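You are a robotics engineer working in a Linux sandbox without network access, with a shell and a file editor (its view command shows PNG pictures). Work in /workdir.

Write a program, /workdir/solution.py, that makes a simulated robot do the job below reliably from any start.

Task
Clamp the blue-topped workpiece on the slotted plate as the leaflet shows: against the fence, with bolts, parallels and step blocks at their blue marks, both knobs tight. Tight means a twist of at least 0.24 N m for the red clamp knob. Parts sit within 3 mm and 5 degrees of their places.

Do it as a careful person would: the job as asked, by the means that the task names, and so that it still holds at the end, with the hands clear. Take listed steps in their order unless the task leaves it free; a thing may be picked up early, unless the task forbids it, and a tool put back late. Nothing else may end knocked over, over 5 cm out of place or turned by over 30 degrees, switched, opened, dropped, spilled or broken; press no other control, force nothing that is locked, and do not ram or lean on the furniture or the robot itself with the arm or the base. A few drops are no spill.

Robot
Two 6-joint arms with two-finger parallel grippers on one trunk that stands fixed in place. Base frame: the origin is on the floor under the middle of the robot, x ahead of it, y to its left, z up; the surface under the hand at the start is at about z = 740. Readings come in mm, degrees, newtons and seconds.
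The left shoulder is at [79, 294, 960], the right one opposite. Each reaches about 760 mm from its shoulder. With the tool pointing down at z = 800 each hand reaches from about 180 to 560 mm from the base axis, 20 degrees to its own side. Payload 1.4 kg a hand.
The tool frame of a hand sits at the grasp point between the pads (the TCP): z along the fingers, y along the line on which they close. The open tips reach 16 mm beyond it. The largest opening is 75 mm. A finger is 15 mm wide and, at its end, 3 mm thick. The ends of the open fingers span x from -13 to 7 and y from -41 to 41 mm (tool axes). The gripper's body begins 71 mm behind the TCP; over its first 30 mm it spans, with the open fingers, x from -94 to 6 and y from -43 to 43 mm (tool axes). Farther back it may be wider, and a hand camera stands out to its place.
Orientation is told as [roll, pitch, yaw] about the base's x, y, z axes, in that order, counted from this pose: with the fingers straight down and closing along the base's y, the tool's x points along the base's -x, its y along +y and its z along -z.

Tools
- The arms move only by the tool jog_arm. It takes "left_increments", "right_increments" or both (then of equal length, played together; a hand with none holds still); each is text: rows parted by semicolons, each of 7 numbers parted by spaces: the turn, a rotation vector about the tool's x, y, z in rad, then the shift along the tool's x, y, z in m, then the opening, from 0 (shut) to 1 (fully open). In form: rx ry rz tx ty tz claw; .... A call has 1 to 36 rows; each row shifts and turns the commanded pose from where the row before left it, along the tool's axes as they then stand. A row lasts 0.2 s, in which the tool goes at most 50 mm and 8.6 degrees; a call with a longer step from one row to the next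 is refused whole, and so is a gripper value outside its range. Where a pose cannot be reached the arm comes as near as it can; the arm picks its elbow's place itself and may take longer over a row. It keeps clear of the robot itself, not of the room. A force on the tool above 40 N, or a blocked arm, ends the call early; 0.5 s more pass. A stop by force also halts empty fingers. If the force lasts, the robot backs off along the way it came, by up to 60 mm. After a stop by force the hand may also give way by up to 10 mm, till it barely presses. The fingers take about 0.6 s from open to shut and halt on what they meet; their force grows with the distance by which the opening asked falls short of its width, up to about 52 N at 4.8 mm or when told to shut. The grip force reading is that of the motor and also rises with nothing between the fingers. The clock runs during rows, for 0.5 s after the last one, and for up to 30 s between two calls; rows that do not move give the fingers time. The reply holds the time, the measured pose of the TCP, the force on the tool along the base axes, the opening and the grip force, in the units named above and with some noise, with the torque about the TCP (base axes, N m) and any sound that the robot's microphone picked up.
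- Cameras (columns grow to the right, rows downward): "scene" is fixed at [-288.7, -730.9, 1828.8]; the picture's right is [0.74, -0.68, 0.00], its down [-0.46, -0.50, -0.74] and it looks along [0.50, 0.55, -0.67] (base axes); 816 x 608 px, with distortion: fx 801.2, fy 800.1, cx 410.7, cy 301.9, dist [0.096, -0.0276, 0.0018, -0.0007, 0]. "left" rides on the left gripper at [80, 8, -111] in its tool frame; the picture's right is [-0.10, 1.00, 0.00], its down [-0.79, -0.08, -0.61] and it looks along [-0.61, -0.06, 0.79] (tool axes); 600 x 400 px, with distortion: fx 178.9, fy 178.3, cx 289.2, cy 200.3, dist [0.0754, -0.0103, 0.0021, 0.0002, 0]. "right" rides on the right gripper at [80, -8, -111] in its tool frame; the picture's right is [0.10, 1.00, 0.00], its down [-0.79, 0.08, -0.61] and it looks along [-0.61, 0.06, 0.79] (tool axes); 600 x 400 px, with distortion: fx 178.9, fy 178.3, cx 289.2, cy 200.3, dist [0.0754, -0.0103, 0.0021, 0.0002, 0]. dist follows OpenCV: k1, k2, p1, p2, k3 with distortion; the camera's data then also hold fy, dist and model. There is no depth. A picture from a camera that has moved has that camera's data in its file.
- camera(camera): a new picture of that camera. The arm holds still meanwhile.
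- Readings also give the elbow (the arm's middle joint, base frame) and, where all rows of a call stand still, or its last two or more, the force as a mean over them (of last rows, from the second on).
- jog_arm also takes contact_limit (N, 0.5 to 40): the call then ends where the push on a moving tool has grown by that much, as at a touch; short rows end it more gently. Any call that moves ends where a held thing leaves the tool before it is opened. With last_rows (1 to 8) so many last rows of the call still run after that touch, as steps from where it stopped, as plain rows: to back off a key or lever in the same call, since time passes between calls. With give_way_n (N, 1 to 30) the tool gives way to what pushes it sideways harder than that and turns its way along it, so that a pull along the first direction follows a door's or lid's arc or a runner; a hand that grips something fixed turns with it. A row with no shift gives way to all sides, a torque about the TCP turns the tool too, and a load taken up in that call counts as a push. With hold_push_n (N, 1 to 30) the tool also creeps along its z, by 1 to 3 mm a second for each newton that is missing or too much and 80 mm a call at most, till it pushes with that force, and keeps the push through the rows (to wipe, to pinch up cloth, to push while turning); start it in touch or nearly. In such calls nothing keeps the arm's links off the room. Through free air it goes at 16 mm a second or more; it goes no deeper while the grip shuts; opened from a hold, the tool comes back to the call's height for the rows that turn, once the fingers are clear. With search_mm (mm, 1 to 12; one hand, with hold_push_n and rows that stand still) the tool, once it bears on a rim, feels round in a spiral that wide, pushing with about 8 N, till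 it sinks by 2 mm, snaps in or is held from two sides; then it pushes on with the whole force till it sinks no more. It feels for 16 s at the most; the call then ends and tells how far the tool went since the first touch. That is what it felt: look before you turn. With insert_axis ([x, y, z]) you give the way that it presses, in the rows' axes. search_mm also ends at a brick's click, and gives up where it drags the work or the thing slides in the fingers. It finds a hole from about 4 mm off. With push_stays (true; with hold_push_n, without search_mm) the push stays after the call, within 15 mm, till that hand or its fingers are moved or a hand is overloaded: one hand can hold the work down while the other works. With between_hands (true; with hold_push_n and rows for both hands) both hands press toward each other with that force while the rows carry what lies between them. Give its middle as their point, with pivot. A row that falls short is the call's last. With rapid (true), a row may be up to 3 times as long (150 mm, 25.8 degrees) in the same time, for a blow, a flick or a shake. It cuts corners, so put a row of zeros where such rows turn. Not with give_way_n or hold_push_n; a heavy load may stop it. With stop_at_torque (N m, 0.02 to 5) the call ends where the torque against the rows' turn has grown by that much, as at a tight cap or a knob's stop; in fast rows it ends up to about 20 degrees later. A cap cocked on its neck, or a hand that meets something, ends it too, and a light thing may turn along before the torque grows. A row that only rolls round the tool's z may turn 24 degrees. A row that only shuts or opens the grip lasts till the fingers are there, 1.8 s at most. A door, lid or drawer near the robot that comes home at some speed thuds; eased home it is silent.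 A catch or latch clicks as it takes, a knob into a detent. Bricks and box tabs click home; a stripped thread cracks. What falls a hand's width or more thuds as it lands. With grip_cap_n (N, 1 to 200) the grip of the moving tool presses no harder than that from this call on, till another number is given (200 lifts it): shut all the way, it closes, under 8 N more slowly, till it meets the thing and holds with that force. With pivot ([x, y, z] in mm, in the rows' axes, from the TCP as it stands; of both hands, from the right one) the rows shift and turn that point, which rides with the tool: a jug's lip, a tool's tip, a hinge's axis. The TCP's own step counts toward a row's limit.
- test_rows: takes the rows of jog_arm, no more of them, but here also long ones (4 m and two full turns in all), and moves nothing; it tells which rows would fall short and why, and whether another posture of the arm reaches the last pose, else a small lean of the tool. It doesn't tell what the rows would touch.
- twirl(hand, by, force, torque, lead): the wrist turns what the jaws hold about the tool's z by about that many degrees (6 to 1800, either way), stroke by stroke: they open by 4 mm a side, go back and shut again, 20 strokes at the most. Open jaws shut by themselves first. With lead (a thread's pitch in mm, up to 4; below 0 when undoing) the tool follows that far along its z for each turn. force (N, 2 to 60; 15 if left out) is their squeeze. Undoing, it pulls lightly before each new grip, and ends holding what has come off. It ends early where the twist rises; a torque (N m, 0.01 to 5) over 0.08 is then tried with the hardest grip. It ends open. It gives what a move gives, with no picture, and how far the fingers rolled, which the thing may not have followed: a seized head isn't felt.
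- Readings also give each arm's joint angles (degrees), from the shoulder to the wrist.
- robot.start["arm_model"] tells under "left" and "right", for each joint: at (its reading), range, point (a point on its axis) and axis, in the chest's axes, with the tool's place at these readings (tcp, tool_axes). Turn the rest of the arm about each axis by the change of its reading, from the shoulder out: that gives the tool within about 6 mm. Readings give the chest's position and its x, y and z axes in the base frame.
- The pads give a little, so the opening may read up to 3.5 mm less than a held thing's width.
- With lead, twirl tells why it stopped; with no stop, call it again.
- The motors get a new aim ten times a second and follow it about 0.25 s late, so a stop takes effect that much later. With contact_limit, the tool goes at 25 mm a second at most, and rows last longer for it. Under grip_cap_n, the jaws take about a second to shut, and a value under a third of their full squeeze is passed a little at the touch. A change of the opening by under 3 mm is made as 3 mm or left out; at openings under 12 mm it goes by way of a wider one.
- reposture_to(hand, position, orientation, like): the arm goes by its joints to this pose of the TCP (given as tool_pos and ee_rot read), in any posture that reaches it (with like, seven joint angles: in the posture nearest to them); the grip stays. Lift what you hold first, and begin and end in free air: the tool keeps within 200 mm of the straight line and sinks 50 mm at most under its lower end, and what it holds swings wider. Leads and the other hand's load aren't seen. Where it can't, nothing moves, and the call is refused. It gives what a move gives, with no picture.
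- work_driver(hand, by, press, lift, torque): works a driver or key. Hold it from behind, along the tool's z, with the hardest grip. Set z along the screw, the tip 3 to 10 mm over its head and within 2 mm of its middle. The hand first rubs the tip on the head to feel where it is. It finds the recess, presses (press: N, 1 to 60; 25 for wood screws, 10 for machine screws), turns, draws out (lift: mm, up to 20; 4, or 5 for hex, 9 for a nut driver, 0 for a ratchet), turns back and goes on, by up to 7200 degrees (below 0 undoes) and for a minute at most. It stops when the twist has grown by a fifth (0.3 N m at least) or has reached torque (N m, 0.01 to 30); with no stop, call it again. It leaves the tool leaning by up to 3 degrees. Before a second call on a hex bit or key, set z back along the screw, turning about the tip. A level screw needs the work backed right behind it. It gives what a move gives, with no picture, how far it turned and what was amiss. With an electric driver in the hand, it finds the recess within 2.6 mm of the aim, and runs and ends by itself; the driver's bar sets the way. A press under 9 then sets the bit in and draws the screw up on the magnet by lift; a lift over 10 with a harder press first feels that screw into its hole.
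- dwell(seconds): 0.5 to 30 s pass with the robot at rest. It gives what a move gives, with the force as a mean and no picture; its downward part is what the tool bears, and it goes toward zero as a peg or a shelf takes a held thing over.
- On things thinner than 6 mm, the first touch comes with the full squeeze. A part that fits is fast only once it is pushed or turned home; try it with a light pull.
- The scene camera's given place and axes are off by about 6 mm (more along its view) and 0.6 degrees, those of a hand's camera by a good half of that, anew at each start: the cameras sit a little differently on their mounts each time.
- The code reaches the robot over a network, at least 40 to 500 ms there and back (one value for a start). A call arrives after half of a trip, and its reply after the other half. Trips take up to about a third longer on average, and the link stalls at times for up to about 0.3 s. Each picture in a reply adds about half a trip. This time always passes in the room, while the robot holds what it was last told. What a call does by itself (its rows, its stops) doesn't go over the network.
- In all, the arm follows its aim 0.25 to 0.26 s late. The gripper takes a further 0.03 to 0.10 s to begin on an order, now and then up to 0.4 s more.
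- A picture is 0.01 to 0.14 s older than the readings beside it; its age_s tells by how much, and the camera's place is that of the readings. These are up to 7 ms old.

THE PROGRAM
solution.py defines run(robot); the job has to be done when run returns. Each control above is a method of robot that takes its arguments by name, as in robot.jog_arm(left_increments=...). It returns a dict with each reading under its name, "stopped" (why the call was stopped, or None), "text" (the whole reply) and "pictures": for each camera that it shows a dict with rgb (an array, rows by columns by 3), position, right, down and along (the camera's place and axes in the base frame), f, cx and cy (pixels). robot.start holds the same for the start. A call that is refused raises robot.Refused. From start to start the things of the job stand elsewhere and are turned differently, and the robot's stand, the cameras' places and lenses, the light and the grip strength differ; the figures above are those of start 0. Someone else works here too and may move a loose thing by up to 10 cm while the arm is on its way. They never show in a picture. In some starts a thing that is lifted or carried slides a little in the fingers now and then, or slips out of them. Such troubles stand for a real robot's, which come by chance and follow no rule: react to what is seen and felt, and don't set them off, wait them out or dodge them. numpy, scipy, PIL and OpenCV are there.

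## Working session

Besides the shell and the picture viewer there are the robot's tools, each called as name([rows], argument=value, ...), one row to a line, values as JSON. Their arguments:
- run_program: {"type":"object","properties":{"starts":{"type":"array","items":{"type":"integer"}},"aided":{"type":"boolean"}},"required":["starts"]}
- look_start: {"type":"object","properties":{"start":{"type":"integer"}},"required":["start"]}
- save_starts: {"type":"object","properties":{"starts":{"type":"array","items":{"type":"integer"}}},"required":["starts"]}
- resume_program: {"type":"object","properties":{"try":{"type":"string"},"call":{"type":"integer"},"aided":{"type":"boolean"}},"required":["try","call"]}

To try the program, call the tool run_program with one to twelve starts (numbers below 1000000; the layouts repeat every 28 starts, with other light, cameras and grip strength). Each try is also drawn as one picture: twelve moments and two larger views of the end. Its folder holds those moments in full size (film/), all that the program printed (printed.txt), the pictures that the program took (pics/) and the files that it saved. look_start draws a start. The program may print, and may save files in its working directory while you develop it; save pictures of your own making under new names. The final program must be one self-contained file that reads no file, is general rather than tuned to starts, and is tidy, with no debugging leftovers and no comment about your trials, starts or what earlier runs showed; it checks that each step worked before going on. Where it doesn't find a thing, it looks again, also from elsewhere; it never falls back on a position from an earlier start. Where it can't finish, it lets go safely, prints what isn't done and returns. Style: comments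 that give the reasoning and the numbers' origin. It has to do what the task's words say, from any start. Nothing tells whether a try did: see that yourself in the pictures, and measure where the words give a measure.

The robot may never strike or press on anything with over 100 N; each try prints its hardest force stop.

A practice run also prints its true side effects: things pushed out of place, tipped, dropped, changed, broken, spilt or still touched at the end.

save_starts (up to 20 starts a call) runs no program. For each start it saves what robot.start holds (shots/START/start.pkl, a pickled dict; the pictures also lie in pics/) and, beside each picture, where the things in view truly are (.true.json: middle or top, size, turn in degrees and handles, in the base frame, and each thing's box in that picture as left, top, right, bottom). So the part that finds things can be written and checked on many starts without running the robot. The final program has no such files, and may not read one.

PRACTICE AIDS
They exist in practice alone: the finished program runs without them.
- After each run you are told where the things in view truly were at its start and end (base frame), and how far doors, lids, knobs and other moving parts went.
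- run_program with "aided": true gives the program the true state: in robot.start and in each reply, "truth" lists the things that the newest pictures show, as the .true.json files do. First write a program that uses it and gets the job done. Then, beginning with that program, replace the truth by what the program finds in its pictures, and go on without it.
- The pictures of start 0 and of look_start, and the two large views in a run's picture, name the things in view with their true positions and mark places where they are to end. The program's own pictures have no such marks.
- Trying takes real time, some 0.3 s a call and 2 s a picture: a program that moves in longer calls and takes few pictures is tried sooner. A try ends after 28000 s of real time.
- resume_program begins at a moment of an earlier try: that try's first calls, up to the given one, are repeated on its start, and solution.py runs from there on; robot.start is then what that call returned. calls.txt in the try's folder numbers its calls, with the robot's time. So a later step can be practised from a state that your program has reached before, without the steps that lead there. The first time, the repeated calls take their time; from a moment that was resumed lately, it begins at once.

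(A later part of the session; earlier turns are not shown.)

```bash
cd /workdir && cat src/80_planner.py src/90_job.py
```

```text
# ---------------------------------------------------------------- planning grasps

def on_finger(points, margin):
    """Which points (tool frame) lie within the finger's outline, seen along the closing axis."""
    x, z = points[..., X], points[..., Z]
    back = np.interp(z, [-72, -12, 8, FINGER_TIP], [-88, -29.5, -11, FINGER_END])
    return (z < FINGER_TIP + margin) & (x < FINGER_FRONT + margin) & (x > back - margin)


@functools.cache
class Grasps:
    """The ways to hold a kind of part: tool poses in the part's frame, widths and costs."""

    CELL = 1.5
    PAD = (points := grid(np.arange(-30, 7, CELL), [0], np.arange(15.25, -8, -CELL)))[on_finger(points, 0)]

    def __init__(self, kind):
        found = [self.sample(kind, pinch, angle)
                 for pinch in kind.pinches for angle in np.arange(0, 360, 7.5)]
        self.tools, self.widths, self.costs = (np.concatenate(column) for column in zip(*found))

    def sample(self, kind, pinch, angle):
        """The grasps of a pair of faces whose fingers point one way."""
        corners = np.vstack([box(x0, x1, 0, 0, z0, z1) for x0, x1, z0, z1 in pinch.faces])
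        local = apply(turn(Y, -angle), corners)
        low, size = local.min(0), np.ptp(local, axis=0)
        depths = np.unique(np.minimum([6, 9, 13, 18, 26, 36, 48, size[Z] - 1.2], size[Z] + 3))
        side = np.clip(size[X] / 2 - 5, 0, 21)
        aside = low[X] + size[X] / 2 + np.linspace(-side, side, 2 * round(side / 7) + 1)
        tools = np.array([turn(Y, angle) @ shift(x, 0, low[Z] + depth - FINGER_TIP) @ flip
                          for x in aside for depth in depths for flip in turns(2)])
        pad = apply(tools, self.PAD)
        x, z = pad[..., X, None], pad[..., Z, None]
        x0, x1, z0, z1 = pinch.faces.T
        touch = ((x > x0) & (x < x1) & (z > z0) & (z < z1)).any(-1)
        area = touch.sum(1) * self.CELL ** 2 + 1e-6
        centre = (touch[..., None] * pad).sum(1) * self.CELL ** 2 / area[:, None]
        skin = apply(inv(pinch.frame), kind.skin)
        lever = norm((centre - skin.mean(0))[:, ::2], axis=1)
        # The part must stay out of the palm, and its wider places away from the fingers.
        held = apply(inv(tools), skin)
        wider = abs(skin[:, Y]) > pinch.width / 2 + 0.3
        fits = (held[..., Z].min(1) > -52) & ~on_finger(held[:, wider], 1.5).any(1) & (area > 20)
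        costs = 50 / np.minimum(area, 160) + lever / 18 + pinch.width ** 2 / 9000
        tools = pinch.frame @ tools
        if kind.faces is not None:
            sight = unit((tools @ CAMERA_MOUNT[1])[:, :3, 3] - kind.solid.middle)
            costs += 1.5 * ramp((sight @ kind.faces.T).max(1), 0.4, 0.2)
        return tools[fits], np.full(fits.sum(), pinch.width), costs[fits]


class Stop:
    """Somewhere a part is taken from or brought to, with what each grasp costs there.

    `poses` are equally good poses of the part. From each it must also be able to make the
    `moves` (motions in the world frame). Tilting the fingers by `tilt` degrees costs one unit.
    With `closing`, they have to close along that world axis.
    """

    SPARE = 3.5  # mm between a pad and the part as the fingers come and go

    def __init__(self, rig, kind, poses, relief, moves=(), tilt=40, toll=0, closing=None):
        self.rig, self.kind, self.poses, self.relief = rig, kind, poses, relief
        self.grasps = Grasps(kind)
        self.moves = [np.eye(4), *moves]
        tools = poses[:, None] @ self.grasps.tools
        # With a level closing axis the fingers can come and go straight down and up.
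        sound = (tools[..., Z, Z] < -0.36) & (abs(tools[..., Z, Y]) < 0.3)
        if closing is not None:
            sound &= abs(tools[..., closing, Y]) > 0.9
        sound[sound] = (tools[sound][:, Z] @ HAND_OUTLINE.T).min(1) > TABLE
        tools = tools[sound]
        lean = np.degrees(np.arccos(-tools[:, Z, Z].clip(-1, 1)))
        # Near the trunk, the beam may stand between the hand's camera and the part.
        to_base = inv(rig.bench.fixtures[BEAM])
        eyes = (to_base @ raised(tools, 20) @ CAMERA_MOUNT[1])[:, :3, 3]
        toll = toll + 2 * BEAM.hides(eyes, kind.middle(to_base @ poses[0]))
        self.costs = np.full((2,) + sound.shape, np.inf)
        for costs, arm in zip(self.costs, rig.arms):
            q = arm.joints(np.array([*self.moves, shift(z=35)])[:, None] @ tools)
            costs[sound] = (comfort(q).max(0) + 1.5 * stretch(q[0]) + arm.distrust(q[0])
                            + (lean / tilt) ** 2 + toll)
        self.checked = ~np.isfinite(self.costs).any(0)

    def check(self, grasps):
        """Add the cost of tight room to these grasps; that is too slow to do for all."""
        i, j = np.nonzero(~self.checked[:, grasps])
        j = grasps[j]
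        self.checked[i, j] = True
        tools = self.poses[i] @ self.grasps.tools[j]
        opening = np.minimum(self.grasps.widths[j] + 2 * self.SPARE, MAX_OPENING)
        room = np.min([self.relief.hand_room(move @ tools, opening, 0.7) for move in self.moves], 0)
        tips = FINGER_SKIN[::12] + opening[:, None, None] * [0, 0.5, 0]
        litter = self.rig.bench.in_litter(apply(tools, np.hstack([tips, tips * [1, -1, 1]])))
        self.costs[:, i, j] += np.where(room < 0, np.inf, 2.5 / (room.clip(0) + 1) + litter / 4)

    def pose_for(self, arm, grasp):
        return self.poses[self.costs[arm, :, grasp].argmin()]


class Move:
    """The first move on the cheapest way from `origin` to `target`, by way of other stops if
    that pays. Room is checked only along the way that looks best, until that way stands."""

    def __init__(self, origin, target, others=()):
        stops, grasps, self.kind = [target, *others, origin], origin.grasps, origin.kind
        unchecked = True
        while unchecked:
            unchecked = False
            visit = np.array([stop.costs.min(1).ravel() for stop in stops])
            # The cost from each stop to the target; four moves bring any part upright and there.
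            onward = np.r_[0, np.full(len(others) + 1, np.inf)]
            for _ in range(4):
                arrive = (visit + onward[:, None])[:-1]
                leave = visit + np.tile(grasps.costs, 2) + arrive.min(0)
                onward[1:] = leave[1:].min(1)
            self.cost, here = onward[-1], len(stops) - 1
            if np.isinf(self.cost):
                return
            while here:
                best = np.argsort(leave[here])[:120]
                there, (arm, grasp) = arrive[:, best[0]].argmin(), divmod(best[0], len(grasps.costs))
                if stops[here] is origin:
                    self.arm, self.target = origin.rig.arms[arm], stops[there]
                    self.width, self.hold = grasps.widths[grasp], inv(grasps.tools[grasp])
                    self.start, self.end = origin.pose_for(arm, grasp), self.target.pose_for(arm, grasp)
                for stop in (stops[here], stops[there]):
                    if not stop.checked[:, grasp].all():
                        unchecked = True
                        stop.check(np.unique(best[np.isfinite(leave[here, best])] % len(grasps.costs)))
                here = there

    def feasible(self):
        if np.isinf(self.cost):
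            raise Mishap(f"neither arm has a way to take a {self.kind.name} as it is needed")
        return self


def table_spots(rig, kind, point, but=()):
    """Free spots of the table: three where both arms reach best, and one near a point."""
    spots, room = rig.bench.free_spots(kind, but)
    far = np.max([norm((spots - arm.shoulder)[:, :2], axis=1) for arm in rig.arms], 0)
    cramped = ramp(spots[:, X] - rig.arms[0].shoulder[X], 230, 170)  # the wrist would meet the trunk
    chosen = []
    for distance in (far, far, far, norm(spots - point, axis=1)):
        cost = distance / 60 - np.minimum(room, 70) / 15 + 2.5 * cramped
        cost += sum(10 * (norm(spots - spot, axis=1) < 70) for spot in chosen)
        chosen.append(spots[cost.argmin()])
    return chosen


def table_stops(rig, thing, relief):
    kind, stops = thing.kind, []
    spots = table_spots(rig, kind, thing.middle, [thing])
    # An upright part is left so; any other may have to be turned over step by step. Near the
    # table the hand can swing through hardly 90 degrees, so a lean may have to do.
    upright = (thing.pose @ kind.symmetry)[:, Z, Z].max() > 0.9
    for rest in kind.rests[:1] if upright else kind.rests + kind.leans:
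        alike = ((rest @ kind.symmetry @ inv(rest))[:, Z, Z] > 0.99).sum()
        stops += [Stop(rig, kind, shift(*spot) @ turn(Z, heading) @ rest @ kind.symmetry, relief,
                       toll=kind.middle(rest)[Z] / 40 + kind.levelled(rest)[1] / 20)
                  for spot in spots for heading in np.arange(0, 360 / alike, 30)]
    return stops


def plan(rig, thing, target):
    """The next move of a thing towards the target: straight there, or to a spot on the table."""
    kind, relief = thing.kind, target.relief
    origin = Stop(rig, kind, thing.pose @ kind.symmetry, relief)
    move = Move(origin, target)
    if move.cost < 6:
        return move
    others = table_stops(rig, thing, relief)
    move = Move(origin, target, others)
    # At the very edge of reach it is taken askew, and swings into line as the fingers close.
    for skew in (12, 24, 36):
        if np.isfinite(move.cost):
            break
        turned = about(thing.middle, turn(Z, [skew, -skew])) @ thing.pose
        origin = Stop(rig, kind, (turned[:, None] @ kind.symmetry).reshape(-1, 4, 4), relief)
        move = Move(origin, target, others)
    return move.feasible()


# ---------------------------------------------------------------- the job

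def lengthwise(x, y, z, end=1):
    """A pose on the plate with the part's x along the slots, pointing to the plate's `end`."""
    return shift(x, y, z) @ turn(Z, 90 * end)


def nearest(poses, pose):
    return poses[norm(untwist(inv(pose) @ poses), axis=1).argmin()]


class Job:
    """The leaflet's steps. Heights follow from the parts' sizes, places from the blue marks."""

    # For each attempt at a step, in mm; the task allows 3, and measuring errs by up to 0.5.
    SLACKS = (1.8, 1.8, 2.0, 2.0, 2.2, 2.2, 2.4, 2.4, 2.6, 2.6)
    # A washer will follow its bolt. A block is aimed 0.7 mm outward, to leave its strap room.
    EXTRA_SLACK = {WASHER: 1.5, BLOCK: -0.4}
    HELD_DOWN_BY = {PARALLEL: WORKPIECE, WORKPIECE: STRAP, BLOCK: STRAP}  # till then they lie loose
    # The workpiece with the fence behind it, as one thing to be pinched.
    PAIR = Kind("workpiece", WORKPIECE.solid, None, None, turns(1), [],
                [Pinch(shift(y=-7), 64, (-9, 9, 2, 12))])

    def __init__(self, robot):
        self.rig = Rig(robot)
        self.bench, self.scout = self.rig.bench, Scout(self.rig)
        self.handler = Handler(self.rig, self.scout)
        self.placed = {}  # (kind, end of the plate) -> thing

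    def fetch(self, thing, pose, **wishes):
        """Take a thing up for a pose; returns the arm and the pose's equal that suits the grasp."""
        kind = thing.kind
        move = self.handler.fetch(thing, lambda: Stop(self.rig, kind, pose @ kind.symmetry,
                                                      self.bench.relief([thing]), **wishes))
        return move.arm, move.end

    def take_in_place(self, thing, goal, **wishes):
        """Grip a part that has only to be shifted; returns the same as `fetch`."""
        kind = thing.kind
        stop = Stop(self.rig, kind, thing.pose @ kind.symmetry, self.bench.relief([thing]),
                    [shift(*kind.middle(goal) - thing.middle)], **wishes)
        move = Move(stop, stop).feasible()
        self.handler.grasp(thing, move)
        return move.arm, nearest(goal @ kind.symmetry, move.start)

    def stand(self, thing, goal):
        """Stand a part on the plate or on the parallels, coming down well clear of the fence."""
        if thing.nearly_placed():
            arm, pose = self.take_in_place(thing, goal, tilt=30)
        else:
            arm, pose = self.fetch(thing, goal, tilt=30)
            self.handler.carry(arm, shift(-4) @ pose)
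            arm.line(shift(-4, 0, 9) @ pose @ inv(arm.hold), 5)
        self.handler.put(arm, pose)
        self.handler.release(arm, pose)

    def enter_slot(self, thing, goal):
        """Stand a bolt in the end pocket and work its head under the slot's lips."""
        handler, way = self.handler, -LAND_END - 11 - goal[Y, 3]
        arm, pose = self.fetch(thing, goal, tilt=30, closing=Y,
                               moves=[shift(y=y) for y in np.linspace(way - 5, 0, 5)[:-1]])
        mouth = shift(y=way) @ pose
        handler.carry(arm, shift(y=-5) @ mouth)
        handler.push(arm, shift(0, -5, 6) @ mouth)
        # The head has only 0.6 mm of play to each side, but pressed against the land's end it
        # snaps in as it is drawn past. It trails the soft arm by some 5 mm.
        for aside in (8, -11, 13, -13):
            handler.touch_down(arm, shift(y=-1.8) @ mouth, 0.5)
            sweep = ((0, 7), (-aside, 7), (aside, 7), (-aside / 2, 7), (0, 10), (0, 15))
            tools = np.array([shift(x, y, -0.7) @ mouth @ inv(arm.hold) for x, y in sweep])
            arm.follow(arm.joints(tools), 2, free=False)
            if (arm.tool @ arm.hold - mouth)[Y, 3] > 4.5:
                return arm, pose
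            handler.push(arm, shift(y=-9) @ mouth)
        raise arm.fail("a bolt would not enter the slot")

    def slide_in(self, thing, goal):
        """Bring a bolt to its mark. Gripped, it would tilt the soft wrist and wedge in the slot,
        so one open finger, leaning back, pushes it along with its very tip."""
        handler = self.handler
        if in_slot(BOLT, thing.pose):
            self.scout.review([thing], 4)
            arm, pose = self.take_in_place(thing, goal, closing=Y)
        else:
            arm, pose = self.enter_slot(thing, goal)
        tool = pose @ inv(arm.hold)
        tool = raised(tool, 3 - (tool[Z] @ HAND_OUTLINE[:2].T).min())
        way = (arm.tool - tool)[Y, 3]
        ahead = -np.sign(way) * 6  # at this opening the bolt trails the hand's middle by 6 mm
        arm.grip(20)
        arm.load, thing.pose = None, shift(y=way) @ pose
        leaning = about(goal[:3, 3] * [1, 1, 0], turn(X, 0.8 * ahead)) @ tool
        for y in np.linspace(way, ahead, int(abs(way) / 15) + 2):
            arm.line(shift(y=y) @ leaning, 5)
            lag = arm.miss(shift(y=y) @ leaning, handler.PAD_MIDDLE)[Y]
            thing.pose = shift(y=y - lag - ahead) @ pose
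            if abs(lag) > 10:
                raise Mishap("a bolt sticks in the slot")
        arm.line(tool, 4)
        self.rig.snap(arm)
        arm.settle(tool, [1.5, 0.5, 2, 1, 1.5, 2], handler.PAD_MIDDLE)
        for opening in (6, 20):  # closing centres it
            arm.grip(opening)
        handler.lift(arm)
        thing.pose = pose
        handler.track(thing, arm, 1.5, 0.15)

    def plug_in(self, thing, goal):
        """Set the fence's pins into their holes."""
        arm, pose = self.fetch(thing, goal, tilt=30)
        self.handler.insert(arm, raised(pose, 10), 10)
        self.handler.lower(arm, pose)
        self.handler.release(arm, pose)

    def seat(self, thing, goal):
        """Stand the workpiece just short of the fence, then pinch the two together."""
        handler = self.handler
        self.stand(thing, shift(-1.8) @ goal)
        thing.pose = nearest(thing.pose @ WORKPIECE.symmetry, goal)
        stop = Stop(self.rig, self.PAIR, goal[None], self.bench.relief([thing]))
        move = Move(stop, stop).feasible()
        handler.straddle(thing, move)
        handler.close(thing, move)
        thing.pose = shift(y=thing.pose[Y, 3]) @ goal
        move.arm.grip(MAX_OPENING)
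        handler.lift(move.arm)
        handler.track(thing, move.arm, 1.5, 0.15)

    def bolt_tip(self, goal):
        bolt = self.placed[BOLT, np.sign(goal[Y, 3])]
        self.scout.review([bolt])
        return apply(bolt.pose, np.array([[0, 0, 78]]))[0]

    def lay_strap(self, thing, goal):
        """Lower a strap over its bolt, well clear of the block's top step, then back onto the
        step below."""
        handler, tip, end = self.handler, self.bolt_tip(goal), np.sign(goal[Y, 3])
        # Its heel keeps 2 mm off the top step, which begins 13.5 mm beyond the block's middle.
        excess = end * (goal[Y, 3] - self.placed[BLOCK, end].middle[Y]) + 35 + 2 - 13.5
        goal = shift(y=-end * np.clip(excess, 0, 1)) @ goal
        if thing.nearly_placed():
            arm, pose = self.take_in_place(thing, goal, tilt=25)
        else:
            arm, pose = self.fetch(thing, goal, tilt=25)
            inward = shift(tip[X], -3 * end) @ pose
            handler.insert(arm, raised(inward, tip[Z] - goal[Z, 3]), 12)
            handler.lower(arm, raised(inward, 7))
        handler.put(arm, shift(tip[X] / 2) @ pose)
        handler.release(arm, pose)

    def lay_washer(self, thing, goal):
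        """Lower a washer over its bolt and let it drop the last bit, for the fingers' sake."""
        handler, tip = self.handler, self.bolt_tip(goal)
        arm, pose = self.fetch(thing, shift(*tip[:2], goal[Z, 3] + 4), tilt=25)
        handler.insert(arm, raised(pose, tip[Z] - goal[Z, 3] - 4), 11)
        handler.release(arm, raised(pose, -4))

    def screw_on(self, knob, goal):
        """Set a knob on its bolt, down which it slides by 8 mm to the thread, and wind it tight."""
        handler = self.handler
        if knob.near_goal() and knob.pose[Z, Z] > 0.9:
            self.scout.review([knob], height=1.5)
        else:
            arm, pose = self.fetch(knob, shift(*self.bolt_tip(goal)), tilt=20)
            handler.insert(arm, pose, 8)
            handler.let_go(arm, raised(pose, -8))
            handler.track(knob, arm, 0.8, 0.5)
        # If it has been tightened off its mark, two turns back set the bolt free again.
        Winder(handler, knob, goal).tighten(back=720 * (knob.pose[Z, 3] < goal[Z, 3] + 1))

    def steps(self):
        for end in (1, -1):
            yield BOLT, end, lengthwise(0, end * BOLT_Y, SLOT_FLOOR), self.slide_in
        yield FENCE, 0, lengthwise(FENCE_X, 0, -10), self.plug_in
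        for end in (-1, 1):
            yield PARALLEL, end, lengthwise(-12.2, end * PARALLEL_Y, 0), self.stand
        yield WORKPIECE, 0, lengthwise(0, 0, 16), self.seat
        for end in (-1, 1):
            yield BLOCK, end, lengthwise(0, end * 78.2, 0, end), self.stand
        for end in (-1, 1):
            yield STRAP, end, lengthwise(0, end * 55, 36, end), self.lay_strap
        for end in (-1, 1):
            yield WASHER, end, shift(*self.placed[BOLT, end].pose[:2, 3], 46), self.lay_washer
        for end in (-1, 1):
            yield KNOB, end, shift(0, end * BOLT_Y, 50), self.screw_on

    def is_done(self, thing, slack):
        """After a mishap: look for a thing that was left on the plate; it may have fallen, or
        have come to rest in its place anyway."""
        if thing.near_goal() or in_slot(thing.kind, thing.pose):
            self.scout.locate(thing)
        # The workpiece and the knobs take more than placing.
        return thing.kind not in (WORKPIECE, KNOB) and thing.near_goal() and thing.error() < slack

    def disturbed(self):
        """Strike off the placed parts that lay loose and have been moved; returns whether any have."""
        before = len(self.placed)
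        for key, thing in list(self.placed.items()):
            covers = [t for t in self.bench.things if t.kind is self.HELD_DOWN_BY.get(thing.kind)]
            if covers and not any(t.near_goal() and norm(t.middle - thing.middle) < 70 for t in covers):
                if not self.scout.still_there(thing):
                    print(f"Mishap: a {thing.kind.name} is no longer in its place.")
                    del self.placed[key]
        return len(self.placed) < before

    def do(self, kind, end, goal, skill):
        """Carry out one step, and again after a mishap, each time with a little more slack. It is
        broken off if an earlier step turns out to be undone."""
        free = [t for t in self.bench.things if t.kind is kind and t not in self.placed.values()]
        thing = min(free, key=lambda t: np.inf if t.pose is None else norm(t.middle - goal[:3, 3]))
        upset, thing.goal = thing.goal is not None, goal
        for slack in np.add(self.SLACKS, self.EXTRA_SLACK.get(kind, 0)):
            try:
                if upset:
                    self.handler.recover()
                if not (upset and self.is_done(thing, slack)):
                    skill(thing, goal)
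                shows = kind is KNOB or self.scout.review([thing])
                if self.disturbed():
                    return
                if not shows:
                    raise Mishap(f"a {kind.name} does not show in its place")
                if thing.error() > slack:
                    raise Mishap(f"a {kind.name} is {thing.error():.1f} mm off its place")
                self.placed[kind, end] = thing
                return
            except Mishap as mishap:
                print(f"Mishap: {mishap}.")
                upset = True
        raise Mishap(f"a {kind.name} could not be put in its place")

    def build(self):
        """Always do the first step that is not done; of 14, a few may come round again."""
        for _ in range(24):
            due = next((step for step in self.steps() if step[:2] not in self.placed), None)
            if due is None:
                return
            self.do(*due)

    def inspect(self):
        """Measure the clamp once more, since tightening may have shifted something."""
        for side in (-1, 1):
            self.scout.review([thing for (kind, end), thing in self.placed.items()
                               if end * side >= 0 and kind in (WORKPIECE, BLOCK, STRAP, KNOB)])

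    def report(self):
        # Bolts and washers are hidden by now; they are where their knobs are.
        faults = [f"{thing.kind.name} not placed" for thing in self.bench.things
                  if thing not in self.placed.values()]
        faults += [f"{thing.kind.name} {thing.error():.1f} mm off" for thing in self.placed.values()
                   if thing.kind not in (BOLT, WASHER) and thing.error() > 3]
        print("Not done: " + ", ".join(faults) + "." if faults else "The workpiece is clamped.")

    def run(self):
        try:
            self.scout.survey()
            self.build()
            self.inspect()
        except Exception as trouble:  # whatever ends the job, the hands must still let go
            print(f"Stopping: {trouble}.")
        self.handler.withdraw()
        self.report()


def run(robot):
    Job(robot).run()
```

```bash
cd /workdir && grep -E "^PRINT|^Traceback|HALT" runs/042_start121/dbg.txt | cut -c1-200; cat ql.py; cat sv.py
```

```text
PRINT Mishap: a parallel is 1.9 mm off its place. t=597
  !! HALT the left arm was stopped (stopped in row 7 (left hand): the force on the tool passed its limit at 40 N (the readings are from after the stop); the commanded pose is now the measured one) [-1
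PRINT Mishap: the left arm was stopped (stopped in row 7 (left hand): the force on the tool passed its limit at 40 N (the readings are from after the stop); the commanded pose is now the measured one)
PRINT Mishap: a step block is not where it was expected. t=899
PRINT Mishap: a step block is not where it was expected. t=921
  !! HALT the left arm was stopped (stopped in row 4 (left hand): the force on the tool passed its limit at 40 N (the readings are from after the stop); the commanded pose is now the measured one) [-1
PRINT Mishap: the left arm was stopped (stopped in row 4 (left hand): the force on the tool passed its limit at 40 N (the readings are from after the stop); the commanded pose is now the measured one)
  !! HALT the left arm was stopped (stopped in row 7 (left hand): the force on the tool passed its limit at 40 N (the readings are from after the stop); the commanded pose is now the measured one) [-1
PRINT Mishap: the left arm was stopped (stopped in row 7 (left hand): the force on the tool passed its limit at 40 N (the readings are from after the stop); the commanded pose is now the measured one)
PRINT Mishap: a step block is not where it was expected. t=944
PRINT Mishap: the fingers missed a step block. t=979
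PRINT Mishap: a step block is not where it was expected. t=997
  !! HALT the left arm was stopped (stopped in row 3 (left hand): the force on the tool passed its limit at 40 N (the readings are from after the stop); the commanded pose is now the measured one) [  
PRINT Mishap: the left arm was stopped (stopped in row 3 (left hand): the force on the tool passed its limit at 40 N (the readings are from after the stop); the commanded pose is now the measured one)
PRINT Mishap: a pose is out of the left arm's reach. t=1015
PRINT Stopping: a step block could not be put in its place. t=1015
PRINT Not done: step block not placed, strap not placed, strap not placed, washer not placed, washer not placed, knob not placed, knob not placed. t=1025
# ql.py run t0 t1 : fingertip position (approx, by the nearest snap's calibration), joint lag, force, torque
from dev import *
L=pickle.load(open(f'/workdir/runs/{sys.argv[1]}/log.pkl','rb'));Q=L['q']
T=[float(l.split()[1]) for l in open(f'/workdir/runs/{sys.argv[1]}/calls.txt')]
for r in Q[(Q[:,0]>=float(sys.argv[2]))&(Q[:,0]<=float(sys.argv[3]))]:
    side=int(r[1]);s=min((s for s in L['snaps'] if (s['name']=='left')==(side>0)),key=lambda s:abs(s['q']-r[8:14]).max()+abs(T[min(s['call'],len(T))-1]-r[0])/50)
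    m=Calibration(side);m.state[:6]=untwist(s['base']@m.ROUGH_PLATE);m.state[6:12]=backward(inv(s['base'])@s['tool'],side)-s['q']-m.error(s['q'],0,m.state*np.r_[np.ones(6),np.zeros(6),np.ones(21)])
    t=m.tool(r[8:14]);c=m.tool(r[2:8])
    print('%.0f'%r[0],'tip',(t@[0,0,16,1])[:3].round(1),'lag',(r[2:8]-r[8:14]).round(1),'F',r[14:17].round(0),'T',r[17:20],'w %.1f f %.0f'%tuple(r[20:22]))
# usage: sv.py run half what n...   what: kind name (zoom on the nearest known thing/load), overlays all known things
from dev import *
run,half,what=sys.argv[1],float(sys.argv[2]),sys.argv[3]
L,get=runviews(run);ims=[]
for n in map(int,sys.argv[4:]):
    v=get(n);s=v.info;items=[(KIND[k].solid,p) for k,p in s['things'] if p is not None]
    if s['load']: items.append((KIND[s['load']].solid,s['tool']@s['hold']))
    c=[KIND[k].middle(p) for k,p in s['things'] if p is not None and k.startswith(what)]
    if what=='load': p=KIND[s['load']].middle(s['tool']@s['hold'])
    elif what=='tcp': p=s['tool'][:3,3]
    elif ',' in what: p=np.array(eval(what),float)
    else: p=min(c,key=lambda m:norm(m-s['tool'][:3,3]))
    if half==0: ims.append(full(v));continue
    ims+=[label(zoom(v,p,half,380)[0],n),over(v,p,half,items,380,items)]
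tile(ims,4 if half else 3)
```

```bash
cd /workdir && export OMP_NUM_THREADS=1; awk '/STEP block 1|STEP step block 1/{f=1} f' runs/042_start121/dbg.txt | cut -c1-260 | head -120; grep STEP runs/042_start121/dbg.txt
```

```text
STEP step block 1
    snap 152 l t=867 plate n=0 s=0.00 UNLOCKED
    snap 153 l t=870 plate n=0 s=0.00 UNLOCKED
   sightings step block [152, 153] 0.80+0.60 [262. 282.  -9.] | 0.64+0.10 [264. 286. -27.]
   sightings strap [152, 153] 0.49+0.23 [269. 292. -28.] | 0.38+0.25 [249. 276. -20.] | 0.10+0.21 [245. 298.   4.]
  inspect step block (258.8 282.4 -30.1 yaw 54.5 tilt 0.1) err [-1.2  1.4  0.4] yaw -0 cpu 73
 pick step block left cost 11.6 w 27 tilt 60 q [-12.  82.  34.  10.  48. -24.] hold [ 19.  -9.  34. -91. -91.  52.] to (0.0 78.2 0.0 yaw 90.0 tilt 0.0)
     grip 43.0 -> 44.0
    snap 154 l t=878 plate n=0 s=0.00 UNLOCKED
     sight c=0.55 s=0.62 n=140
   track step block (266.5 284.1 -30.3 yaw 54.8 tilt 0.1) moved [ 5.8 -5.2 -0.2 -0.  -0.   0.3] err [6.5 3.1 0.2] yaw -0
  !! HALT the left arm was stopped (stopped in row 7 (left hand): the force on the tool passed its limit at 40 N (the readings are from after the stop); the commanded pose is now the measured one) [-12.23  84.34  27.52  17.4   48.21 -24.49] ["left joints allow
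  !! MISHAP the left arm was stopped (stopped in row 7 (left hand): the force on the tool passed its limit at 40 N (the readings are from after the stop); the commanded pose is now the measured one) [-12.22  85.05  27.47  17.89  48.19 -24.5 ] from [-12.11  77.
PRINT Mishap: the left arm was stopped (stopped in row 7 (left hand): the force on the tool passed its limit at 40 N (the readings are from after the stop); the commanded pose is now the measured one). t=882
    snap 155 l t=888 plate n=0 s=0.00 UNLOCKED
    snap 156 l t=891 plate n=0 s=0.00 UNLOCKED
   sightings step block [155, 156] 0.82+0.74 [261. 282.  -9.] | 0.66+0.21 [264. 287. -27.] | 0.51+0.15 [246. 282. -16.]
   sightings strap [155, 156] 0.55+0.27 [270. 292. -28.] | 0.45+0.24 [252. 280. -21.]
  inspect step block (259.8 281.7 -30.1 yaw 53.9 tilt 0.2) err [-0.3  0.8  0.4] yaw -1 cpu 76
 pick step block left cost 14.4 w 27 tilt 60 q [-12.  83.  31.  12.  48. -25.] hold [ 19.  -9.  34. -91. -91.  52.] to (0.0 78.2 0.0 yaw 90.0 tilt 0.0)
     grip 43.0 -> 44.0
    snap 157 l t=899 plate n=0 s=0.00 UNLOCKED
     sight c=0.20 s=0.20 n=151
PRINT Mishap: a step block is not where it was expected. t=899
    snap 158 l t=910 plate n=0 s=0.00 UNLOCKED
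    snap 159 l t=913 plate n=0 s=0.00 UNLOCKED
   sightings step block [158, 159] 0.62+0.42 [260. 282.  -8.] | 0.43+0.21 [273. 283. -19.] | 0.36+0.12 [252. 294. -26.]
   sightings strap [158, 159] 0.44+0.19 [265. 291. -23.] | 0.24+0.21 [246. 278. -16.] | 0.28+0.12 [248. 281.   3.]
  inspect step block (259.7 281.6 -29.9 yaw 53.8 tilt 0.2) err [-0.3  0.7  0.6] yaw -1 cpu 79
 pick step block left cost 14.5 w 27 tilt 60 q [-12.  83.  31.  12.  48. -25.] hold [ 19.  -9.  34. -91. -91.  52.] to (0.0 78.2 0.0 yaw 90.0 tilt 0.0)
     grip 43.0 -> 44.0
    snap 160 l t=921 plate n=0 s=0.00 UNLOCKED
     sight c=0.20 s=0.21 n=139
PRINT Mishap: a step block is not where it was expected. t=921
  !! HALT the left arm was stopped (stopped in row 4 (left hand): the force on the tool passed its limit at 40 N (the readings are from after the stop); the commanded pose is now the measured one) [-11.8   81.86  27.29  22.91  48.09 -25.19] ["left joints allow
  !! MISHAP the left arm was stopped (stopped in row 4 (left hand): the force on the tool passed its limit at 40 N (the readings are from after the stop); the commanded pose is now the measured one) [-11.78  80.81  28.09  22.29  48.1  -25.22] from [-12.13  79.
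PRINT Mishap: the left arm was stopped (stopped in row 4 (left hand): the force on the tool passed its limit at 40 N (the readings are from after the stop); the commanded pose is now the measured one). t=924
  !! HALT the left arm was stopped (stopped in row 7 (left hand): the force on the tool passed its limit at 40 N (the readings are from after the stop); the commanded pose is now the measured one) [-11.9   80.42  26.93  28.62  48.09 -25.29] ["left joints allow
  !! MISHAP the left arm was stopped (stopped in row 7 (left hand): the force on the tool passed its limit at 40 N (the readings are from after the stop); the commanded pose is now the measured one) [-11.84  80.52  28.59  27.78  48.11 -25.31] from [-11.8   81.
PRINT Mishap: the left arm was stopped (stopped in row 7 (left hand): the force on the tool passed its limit at 40 N (the readings are from after the stop); the commanded pose is now the measured one). t=927
  !! send left [ 0.02 -2.19  5.23 -3.01  0.    0.  ] [-11.82  78.69  26.89  32.29  48.11 -25.31] [] [-5.2, -1.4, -1.9] t=929
    snap 161 l t=933 plate n=0 s=0.00 UNLOCKED
    snap 162 l t=936 plate n=0 s=0.00 UNLOCKED
   sightings step block [161, 162] 0.87+0.87 [261. 282.  -9.] | 0.63+0.19 [260. 288. -24.]
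   sightings strap [161, 162] 0.56+0.27 [264. 287. -26.] | 0.45+0.28 [248. 276. -19.]
  inspect step block (259.7 281.8 -30.2 yaw 54.3 tilt 0.0) err [-0.3  0.8  0.3] yaw -1 cpu 82
 pick step block left cost 17.7 w 27 tilt 60 q [-12.  82.  32.  11.  48. -25.] hold [ 19.  -9.  34. -91. -91.  52.] to (0.0 78.2 0.0 yaw 90.0 tilt 0.0)
     grip 43.0 -> 44.0
    snap 163 l t=944 plate n=0 s=0.00 UNLOCKED
     sight c=0.21 s=0.13 n=151
PRINT Mishap: a step block is not where it was expected. t=944
    snap 164 l t=954 plate n=0 s=0.00 UNLOCKED
    snap 165 l t=957 plate n=0 s=0.00 UNLOCKED
   sightings step block [164, 165] 0.68+0.45 [261. 283.  -9.] | 0.30+0.29 [259. 302. -15.] | 0.35+0.08 [252. 294. -27.]
   sightings strap [164, 165] 0.40+0.23 [250. 278. -20.] | 0.46+0.09 [275. 288. -27.] | 0.35+0.06 [262. 290. -18.]
  inspect step block (259.5 281.7 -30.0 yaw 54.4 tilt 0.0) err [-0.5  0.7  0.5] yaw -1 cpu 85
 pick step block left cost 19.2 w 27 tilt 60 q [-12.  82.  33.  11.  48. -25.] hold [ 19.  -9.  34. -91. -91.  52.] to (0.0 78.2 0.0 yaw 90.0 tilt 0.0)
     grip 43.0 -> 44.0
    snap 166 l t=965 plate n=0 s=0.00 UNLOCKED
     sight c=0.22 s=0.21 n=139
   track step block (264.0 278.3 -29.7 yaw 54.5 tilt 0.1) moved [-0.2 -5.7  0.3  0.  -0.   0.1] err [ 4.  -2.7  0.8] yaw -0
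    snap 167 l t=967 plate n=0 s=0.00 UNLOCKED
     sight c=0.21 s=0.20 n=127
   track step block (261.1 280.8 -30.0 yaw 54.1 tilt 0.0) moved [ 0.4  3.8 -0.3 -0.   0.  -0.4] err [ 0.1 -0.2  0.5] yaw 3
     settle 2 [ 7.28  2.06  3.99  0.28 -2.32 -0.75] ()
     settle 5 [ 0.32 -0.96  0.07 -0.32 -0.8  -0.51] ()
     grip 0.0 -> 0.0
PRINT Mishap: the fingers missed a step block. t=979
     grip 10.0 -> 10.0
    snap 168 l t=986 plate n=0 s=0.00 UNLOCKED
    snap 169 l t=990 plate n=0 s=0.00 UNLOCKED
   sightings step block [168, 169] 0.81+0.68 [264. 281. -11.] | 0.62+0.16 [267. 285. -28.]
   sightings strap [168, 169] 0.55+0.20 [269. 287. -28.] | 0.37+0.21 [253. 278. -23.] | 0.30+0.14 [282. 296.  -9.] | 0.24+0.14 [286. 302. -26.]
  inspect step block (263.4 280.8 -30.1 yaw 45.1 tilt 0.1) err [-0.6  1.7  0.4] yaw 0 cpu 89
 pick step block left cost 12.5 w 25 tilt 53 q [  4.  82.  31.  16. 117.  29.] hold [   4.    0.   30.   -0. -128.   -0.] to (-125.0 110.0 -30.0 yaw -90.0 tilt 0.0)
     grip 46.1 -> 45.9
    snap 170 l t=997 plate n=0 s=0.00 UNLOCKED
     sight c=-0.09 s=0.01 n=107
PRINT Mishap: a step block is not where it was expected. t=997
  !! HALT the left arm was stopped (stopped in row 3 (left hand): the force on the tool passed its limit at 40 N (the readings are from after the stop); the commanded pose is now the measured one) [  4.06  80.74  28.61  26.79 116.71  29.  ] ["left joints allow
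  !! MISHAP the left arm was stopped (stopped in row 3 (left hand): the force on the tool passed its limit at 40 N (the readings are from after the stop); the commanded pose is now the measured one) [  4.11  79.59  29.1   26.11 116.69  28.99] from [  3.79  79.
PRINT Mishap: the left arm was stopped (stopped in row 3 (left hand): the force on the tool passed its limit at 40 N (the readings are from after the stop); the commanded pose is now the measured one). t=999
  !! send left [ 0.08 -2.29  6.5  -3.83  0.06  0.06] [  4.17  78.03  27.9   30.18 116.71  29.01] [] [-1.0, 0.5, -1.7] t=1001
    snap 171 l t=1005 plate n=0 s=0.00 UNLOCKED
    snap 172 l t=1008 plate n=0 s=0.00 UNLOCKED
   sightings step block [171, 172] 0.52+0.41 [264. 282.  -8.] | 0.47+0.20 [244. 282.  -6.] | 0.38+0.12 [240. 291. -19.]
   sightings strap [171, 172] 0.38+0.18 [252. 291. -23.] | 0.32+0.10 [273. 284. -18.]
  inspect step block (263.0 282.0 -30.1 yaw 45.2 tilt 0.1) err [-1.   3.   0.4] yaw 0 cpu 92
 pick step block left cost 14.3 w 25 tilt 60 q [  3.  81.  34.   7. 119.  24.] hold [  40.    0.   22.   -0. -120.   -0.] to (-125.0 110.0 -30.0 yaw 30.0 tilt 0.0)
     grip 49.3 -> 48.9
  !! send left [-0.29 -2.04  4.28 -2.06 -0.74 -0.26] [  2.83  75.52  35.71  11.4  118.68  24.41] [] [-18.1, 1.6, 1.1] t=1014
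    snap 173 l t=1015 plate n=0 s=0.00 UNLOCKED
     sight c=0.83 s=0.70 n=107
   track step block (271.3 280.5 -30.6 yaw 44.9 tilt 0.0) moved [ 4.8 -6.9 -0.5 -0.   0.1 -0.3] err [ 7.3  1.5 -0.1] yaw -0
PRINT Mishap: a pose is out of the left arm's reach. t=1015
PRINT Stopping: a step block could not be put in its place. t=1015
PRINT Not done: step block not placed, strap not placed, strap not placed, washer not placed, washer not placed, knob not placed, knob not placed. t=1025
STEP bolt 1
STEP bolt -1
STEP fence 0
STEP parallel -1
STEP parallel 1
STEP workpiece 0
STEP step block -1
STEP step block 1
```

```bash
cd /workdir && export OMP_NUM_THREADS=1; python ql.py 042_start121 866 930 | cut -c1-200; grep "HALT" runs/042_start121/dbg.txt | head -2; ls runs/042_start121/film; cat runs/042_start121/*.txt | head -0; ls runs/042_start121
```

```text
870 tip [270.  273.2  64.4] lag [ 0.4  0.8 -0.9  0.7  0.9  0.5] F [-12.   0.   1.] T [-0.01 -0.11 -0.06] w 40.8 f 0
874 tip [270.1 272.9  67.1] lag [ 0.3  0.8 -0.3  0.1  0.6  0.3] F [-11.   1.   1.] T [ 0.   -0.04 -0.04] w 44.0 f 0
877 tip [259.9 289.3  53.2] lag [-0.2  1.3 -1.2  0.7 -0.4 -0.3] F [-12.  -4.   1.] T [ 0.03 -0.06  0.09] w 44.0 f 0
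884 tip [248.5 289.8  23.1] lag [ 0.  -0.5 -1.4  1.  -0.   0. ] F [ 2.  1. -2.] T [-0.02 -0.07  0.03] w 44.0 f 0
887 tip [270.1 276.1  77. ] lag [-0.1  0.3  3.  -1.3  0.1  0. ] F [2. 1. 2.] T [ 0.02  0.12 -0.05] w 44.0 f 0
890 tip [263.5 280.3  57.8] lag [ 0.3  1.  -1.   1.1  0.5  0.5] F [-3.  1.  0.] T [-0.05 -0.08 -0.11] w 44.0 f 0
895 tip [263.7 279.9  57.6] lag [ 0.3  0.9 -0.9  1.   0.5  0.5] F [-8.  1.  0.] T [-0.05 -0.08 -0.07] w 44.0 f 0
898 tip [259.6 288.4  52. ] lag [-0.2  1.3 -0.8  0.7 -0.5 -0.5] F [-15.  -4.   2.] T [ 0.06 -0.05  0.1 ] w 44.0 f 0
904 tip [263.  288.3  85. ] lag [-0.1 -0.5 -0.5 -0.4 -0.1 -0. ] F [ 2. -0.  0.] T [0.   0.03 0.01] w 44.0 f 0
905 tip [264.  288.6  88.5] lag [-0.1 -0.5 -0.7 -0.1 -0.1  0.1] F [13.  3. -1.] T [-0.03  0.08  0.05] w 44.0 f 0
906 tip [266.1 290.  104.1] lag [-0.   0.2  0.1 -0.5 -0.1  0.1] F [-2. -0. -0.] T [-0.02  0.01  0.05] w 44.0 f 0
909 tip [251.1 278.2  61.7] lag [ 0.3 -1.3  0.2 -0.8  0.6  0.1] F [15.  2. -3.] T [-0.04  0.1  -0.05] w 44.0 f 0
912 tip [262.3 273.7  69.7] lag [ 0.3  1.3 -1.4  1.3  0.7  0.4] F [-9.  3.  1.] T [ 0.01 -0.09 -0.05] w 44.0 f 0
917 tip [262.4 273.4  69.7] lag [ 0.3  1.2 -1.3  1.2  0.7  0.4] F [-6.  1.  0.] T [ 0.   -0.04 -0.04] w 44.0 f 0
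920 tip [258.2 287.5  46. ] lag [-0.3  1.2 -1.7  0.5 -0.8 -0.1] F [-15.  -4.   1.] T [ 0.06 -0.06  0.09] w 44.0 f 0
929 tip [222.1 280.   25.9] lag [-0.   2.2 -5.2  3.  -0.  -0. ] F [-5. -1. -2.] T [-0.02 -0.05  0.01] w 44.0 f 0
  !! HALT the left arm was stopped (stopped in row 7 (left hand): the force on the tool passed its limit at 40 N (the readings are from after the stop); the commanded pose is now the measured one) [-12.23  84.34  27.52  17.4   48.21 -24.49] ["left joints allow a turn about the tool's z of: [90.0, 0.0]", 'stops so far: 1, the hardest at 40 N', 'stopped in row 7 (left hand): the force on the tool passed its limit at 40 N (the readings are from after the stop); the commanded pose is now the measured one']
  !! HALT the left arm was stopped (stopped in row 4 (left hand): the force on the tool passed its limit at 40 N (the readings are from after the stop); the commanded pose is now the measured one) [-11.8   81.86  27.29  22.91  48.09 -25.19] ["left joints allow a turn about the tool's z of: [90.0, -10.0]", 'stops so far: 2, the hardest at 40 N', 'stopped in row 4 (left hand): the force on the tool passed its limit at 40 N (the readings are from after the stop); the commanded pose is now the measured one']
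00_0s.png
01_35s.png
02_64s.png
03_126s.png
04_182s.png
05_257s.png
06_321s.png
07_444s.png
08_609s.png
09_799s.png
10_887s.png
11_1025s.png
calls.txt
check.pkl
dbg.txt
film
film.png
log.pkl
pics
printed.txt
solution.py
```

```bash
cd /workdir && export OMP_NUM_THREADS=1; python sv.py 042_start121 0 tcp 153 154 157 160 167 173
```

```text
(no output)
```

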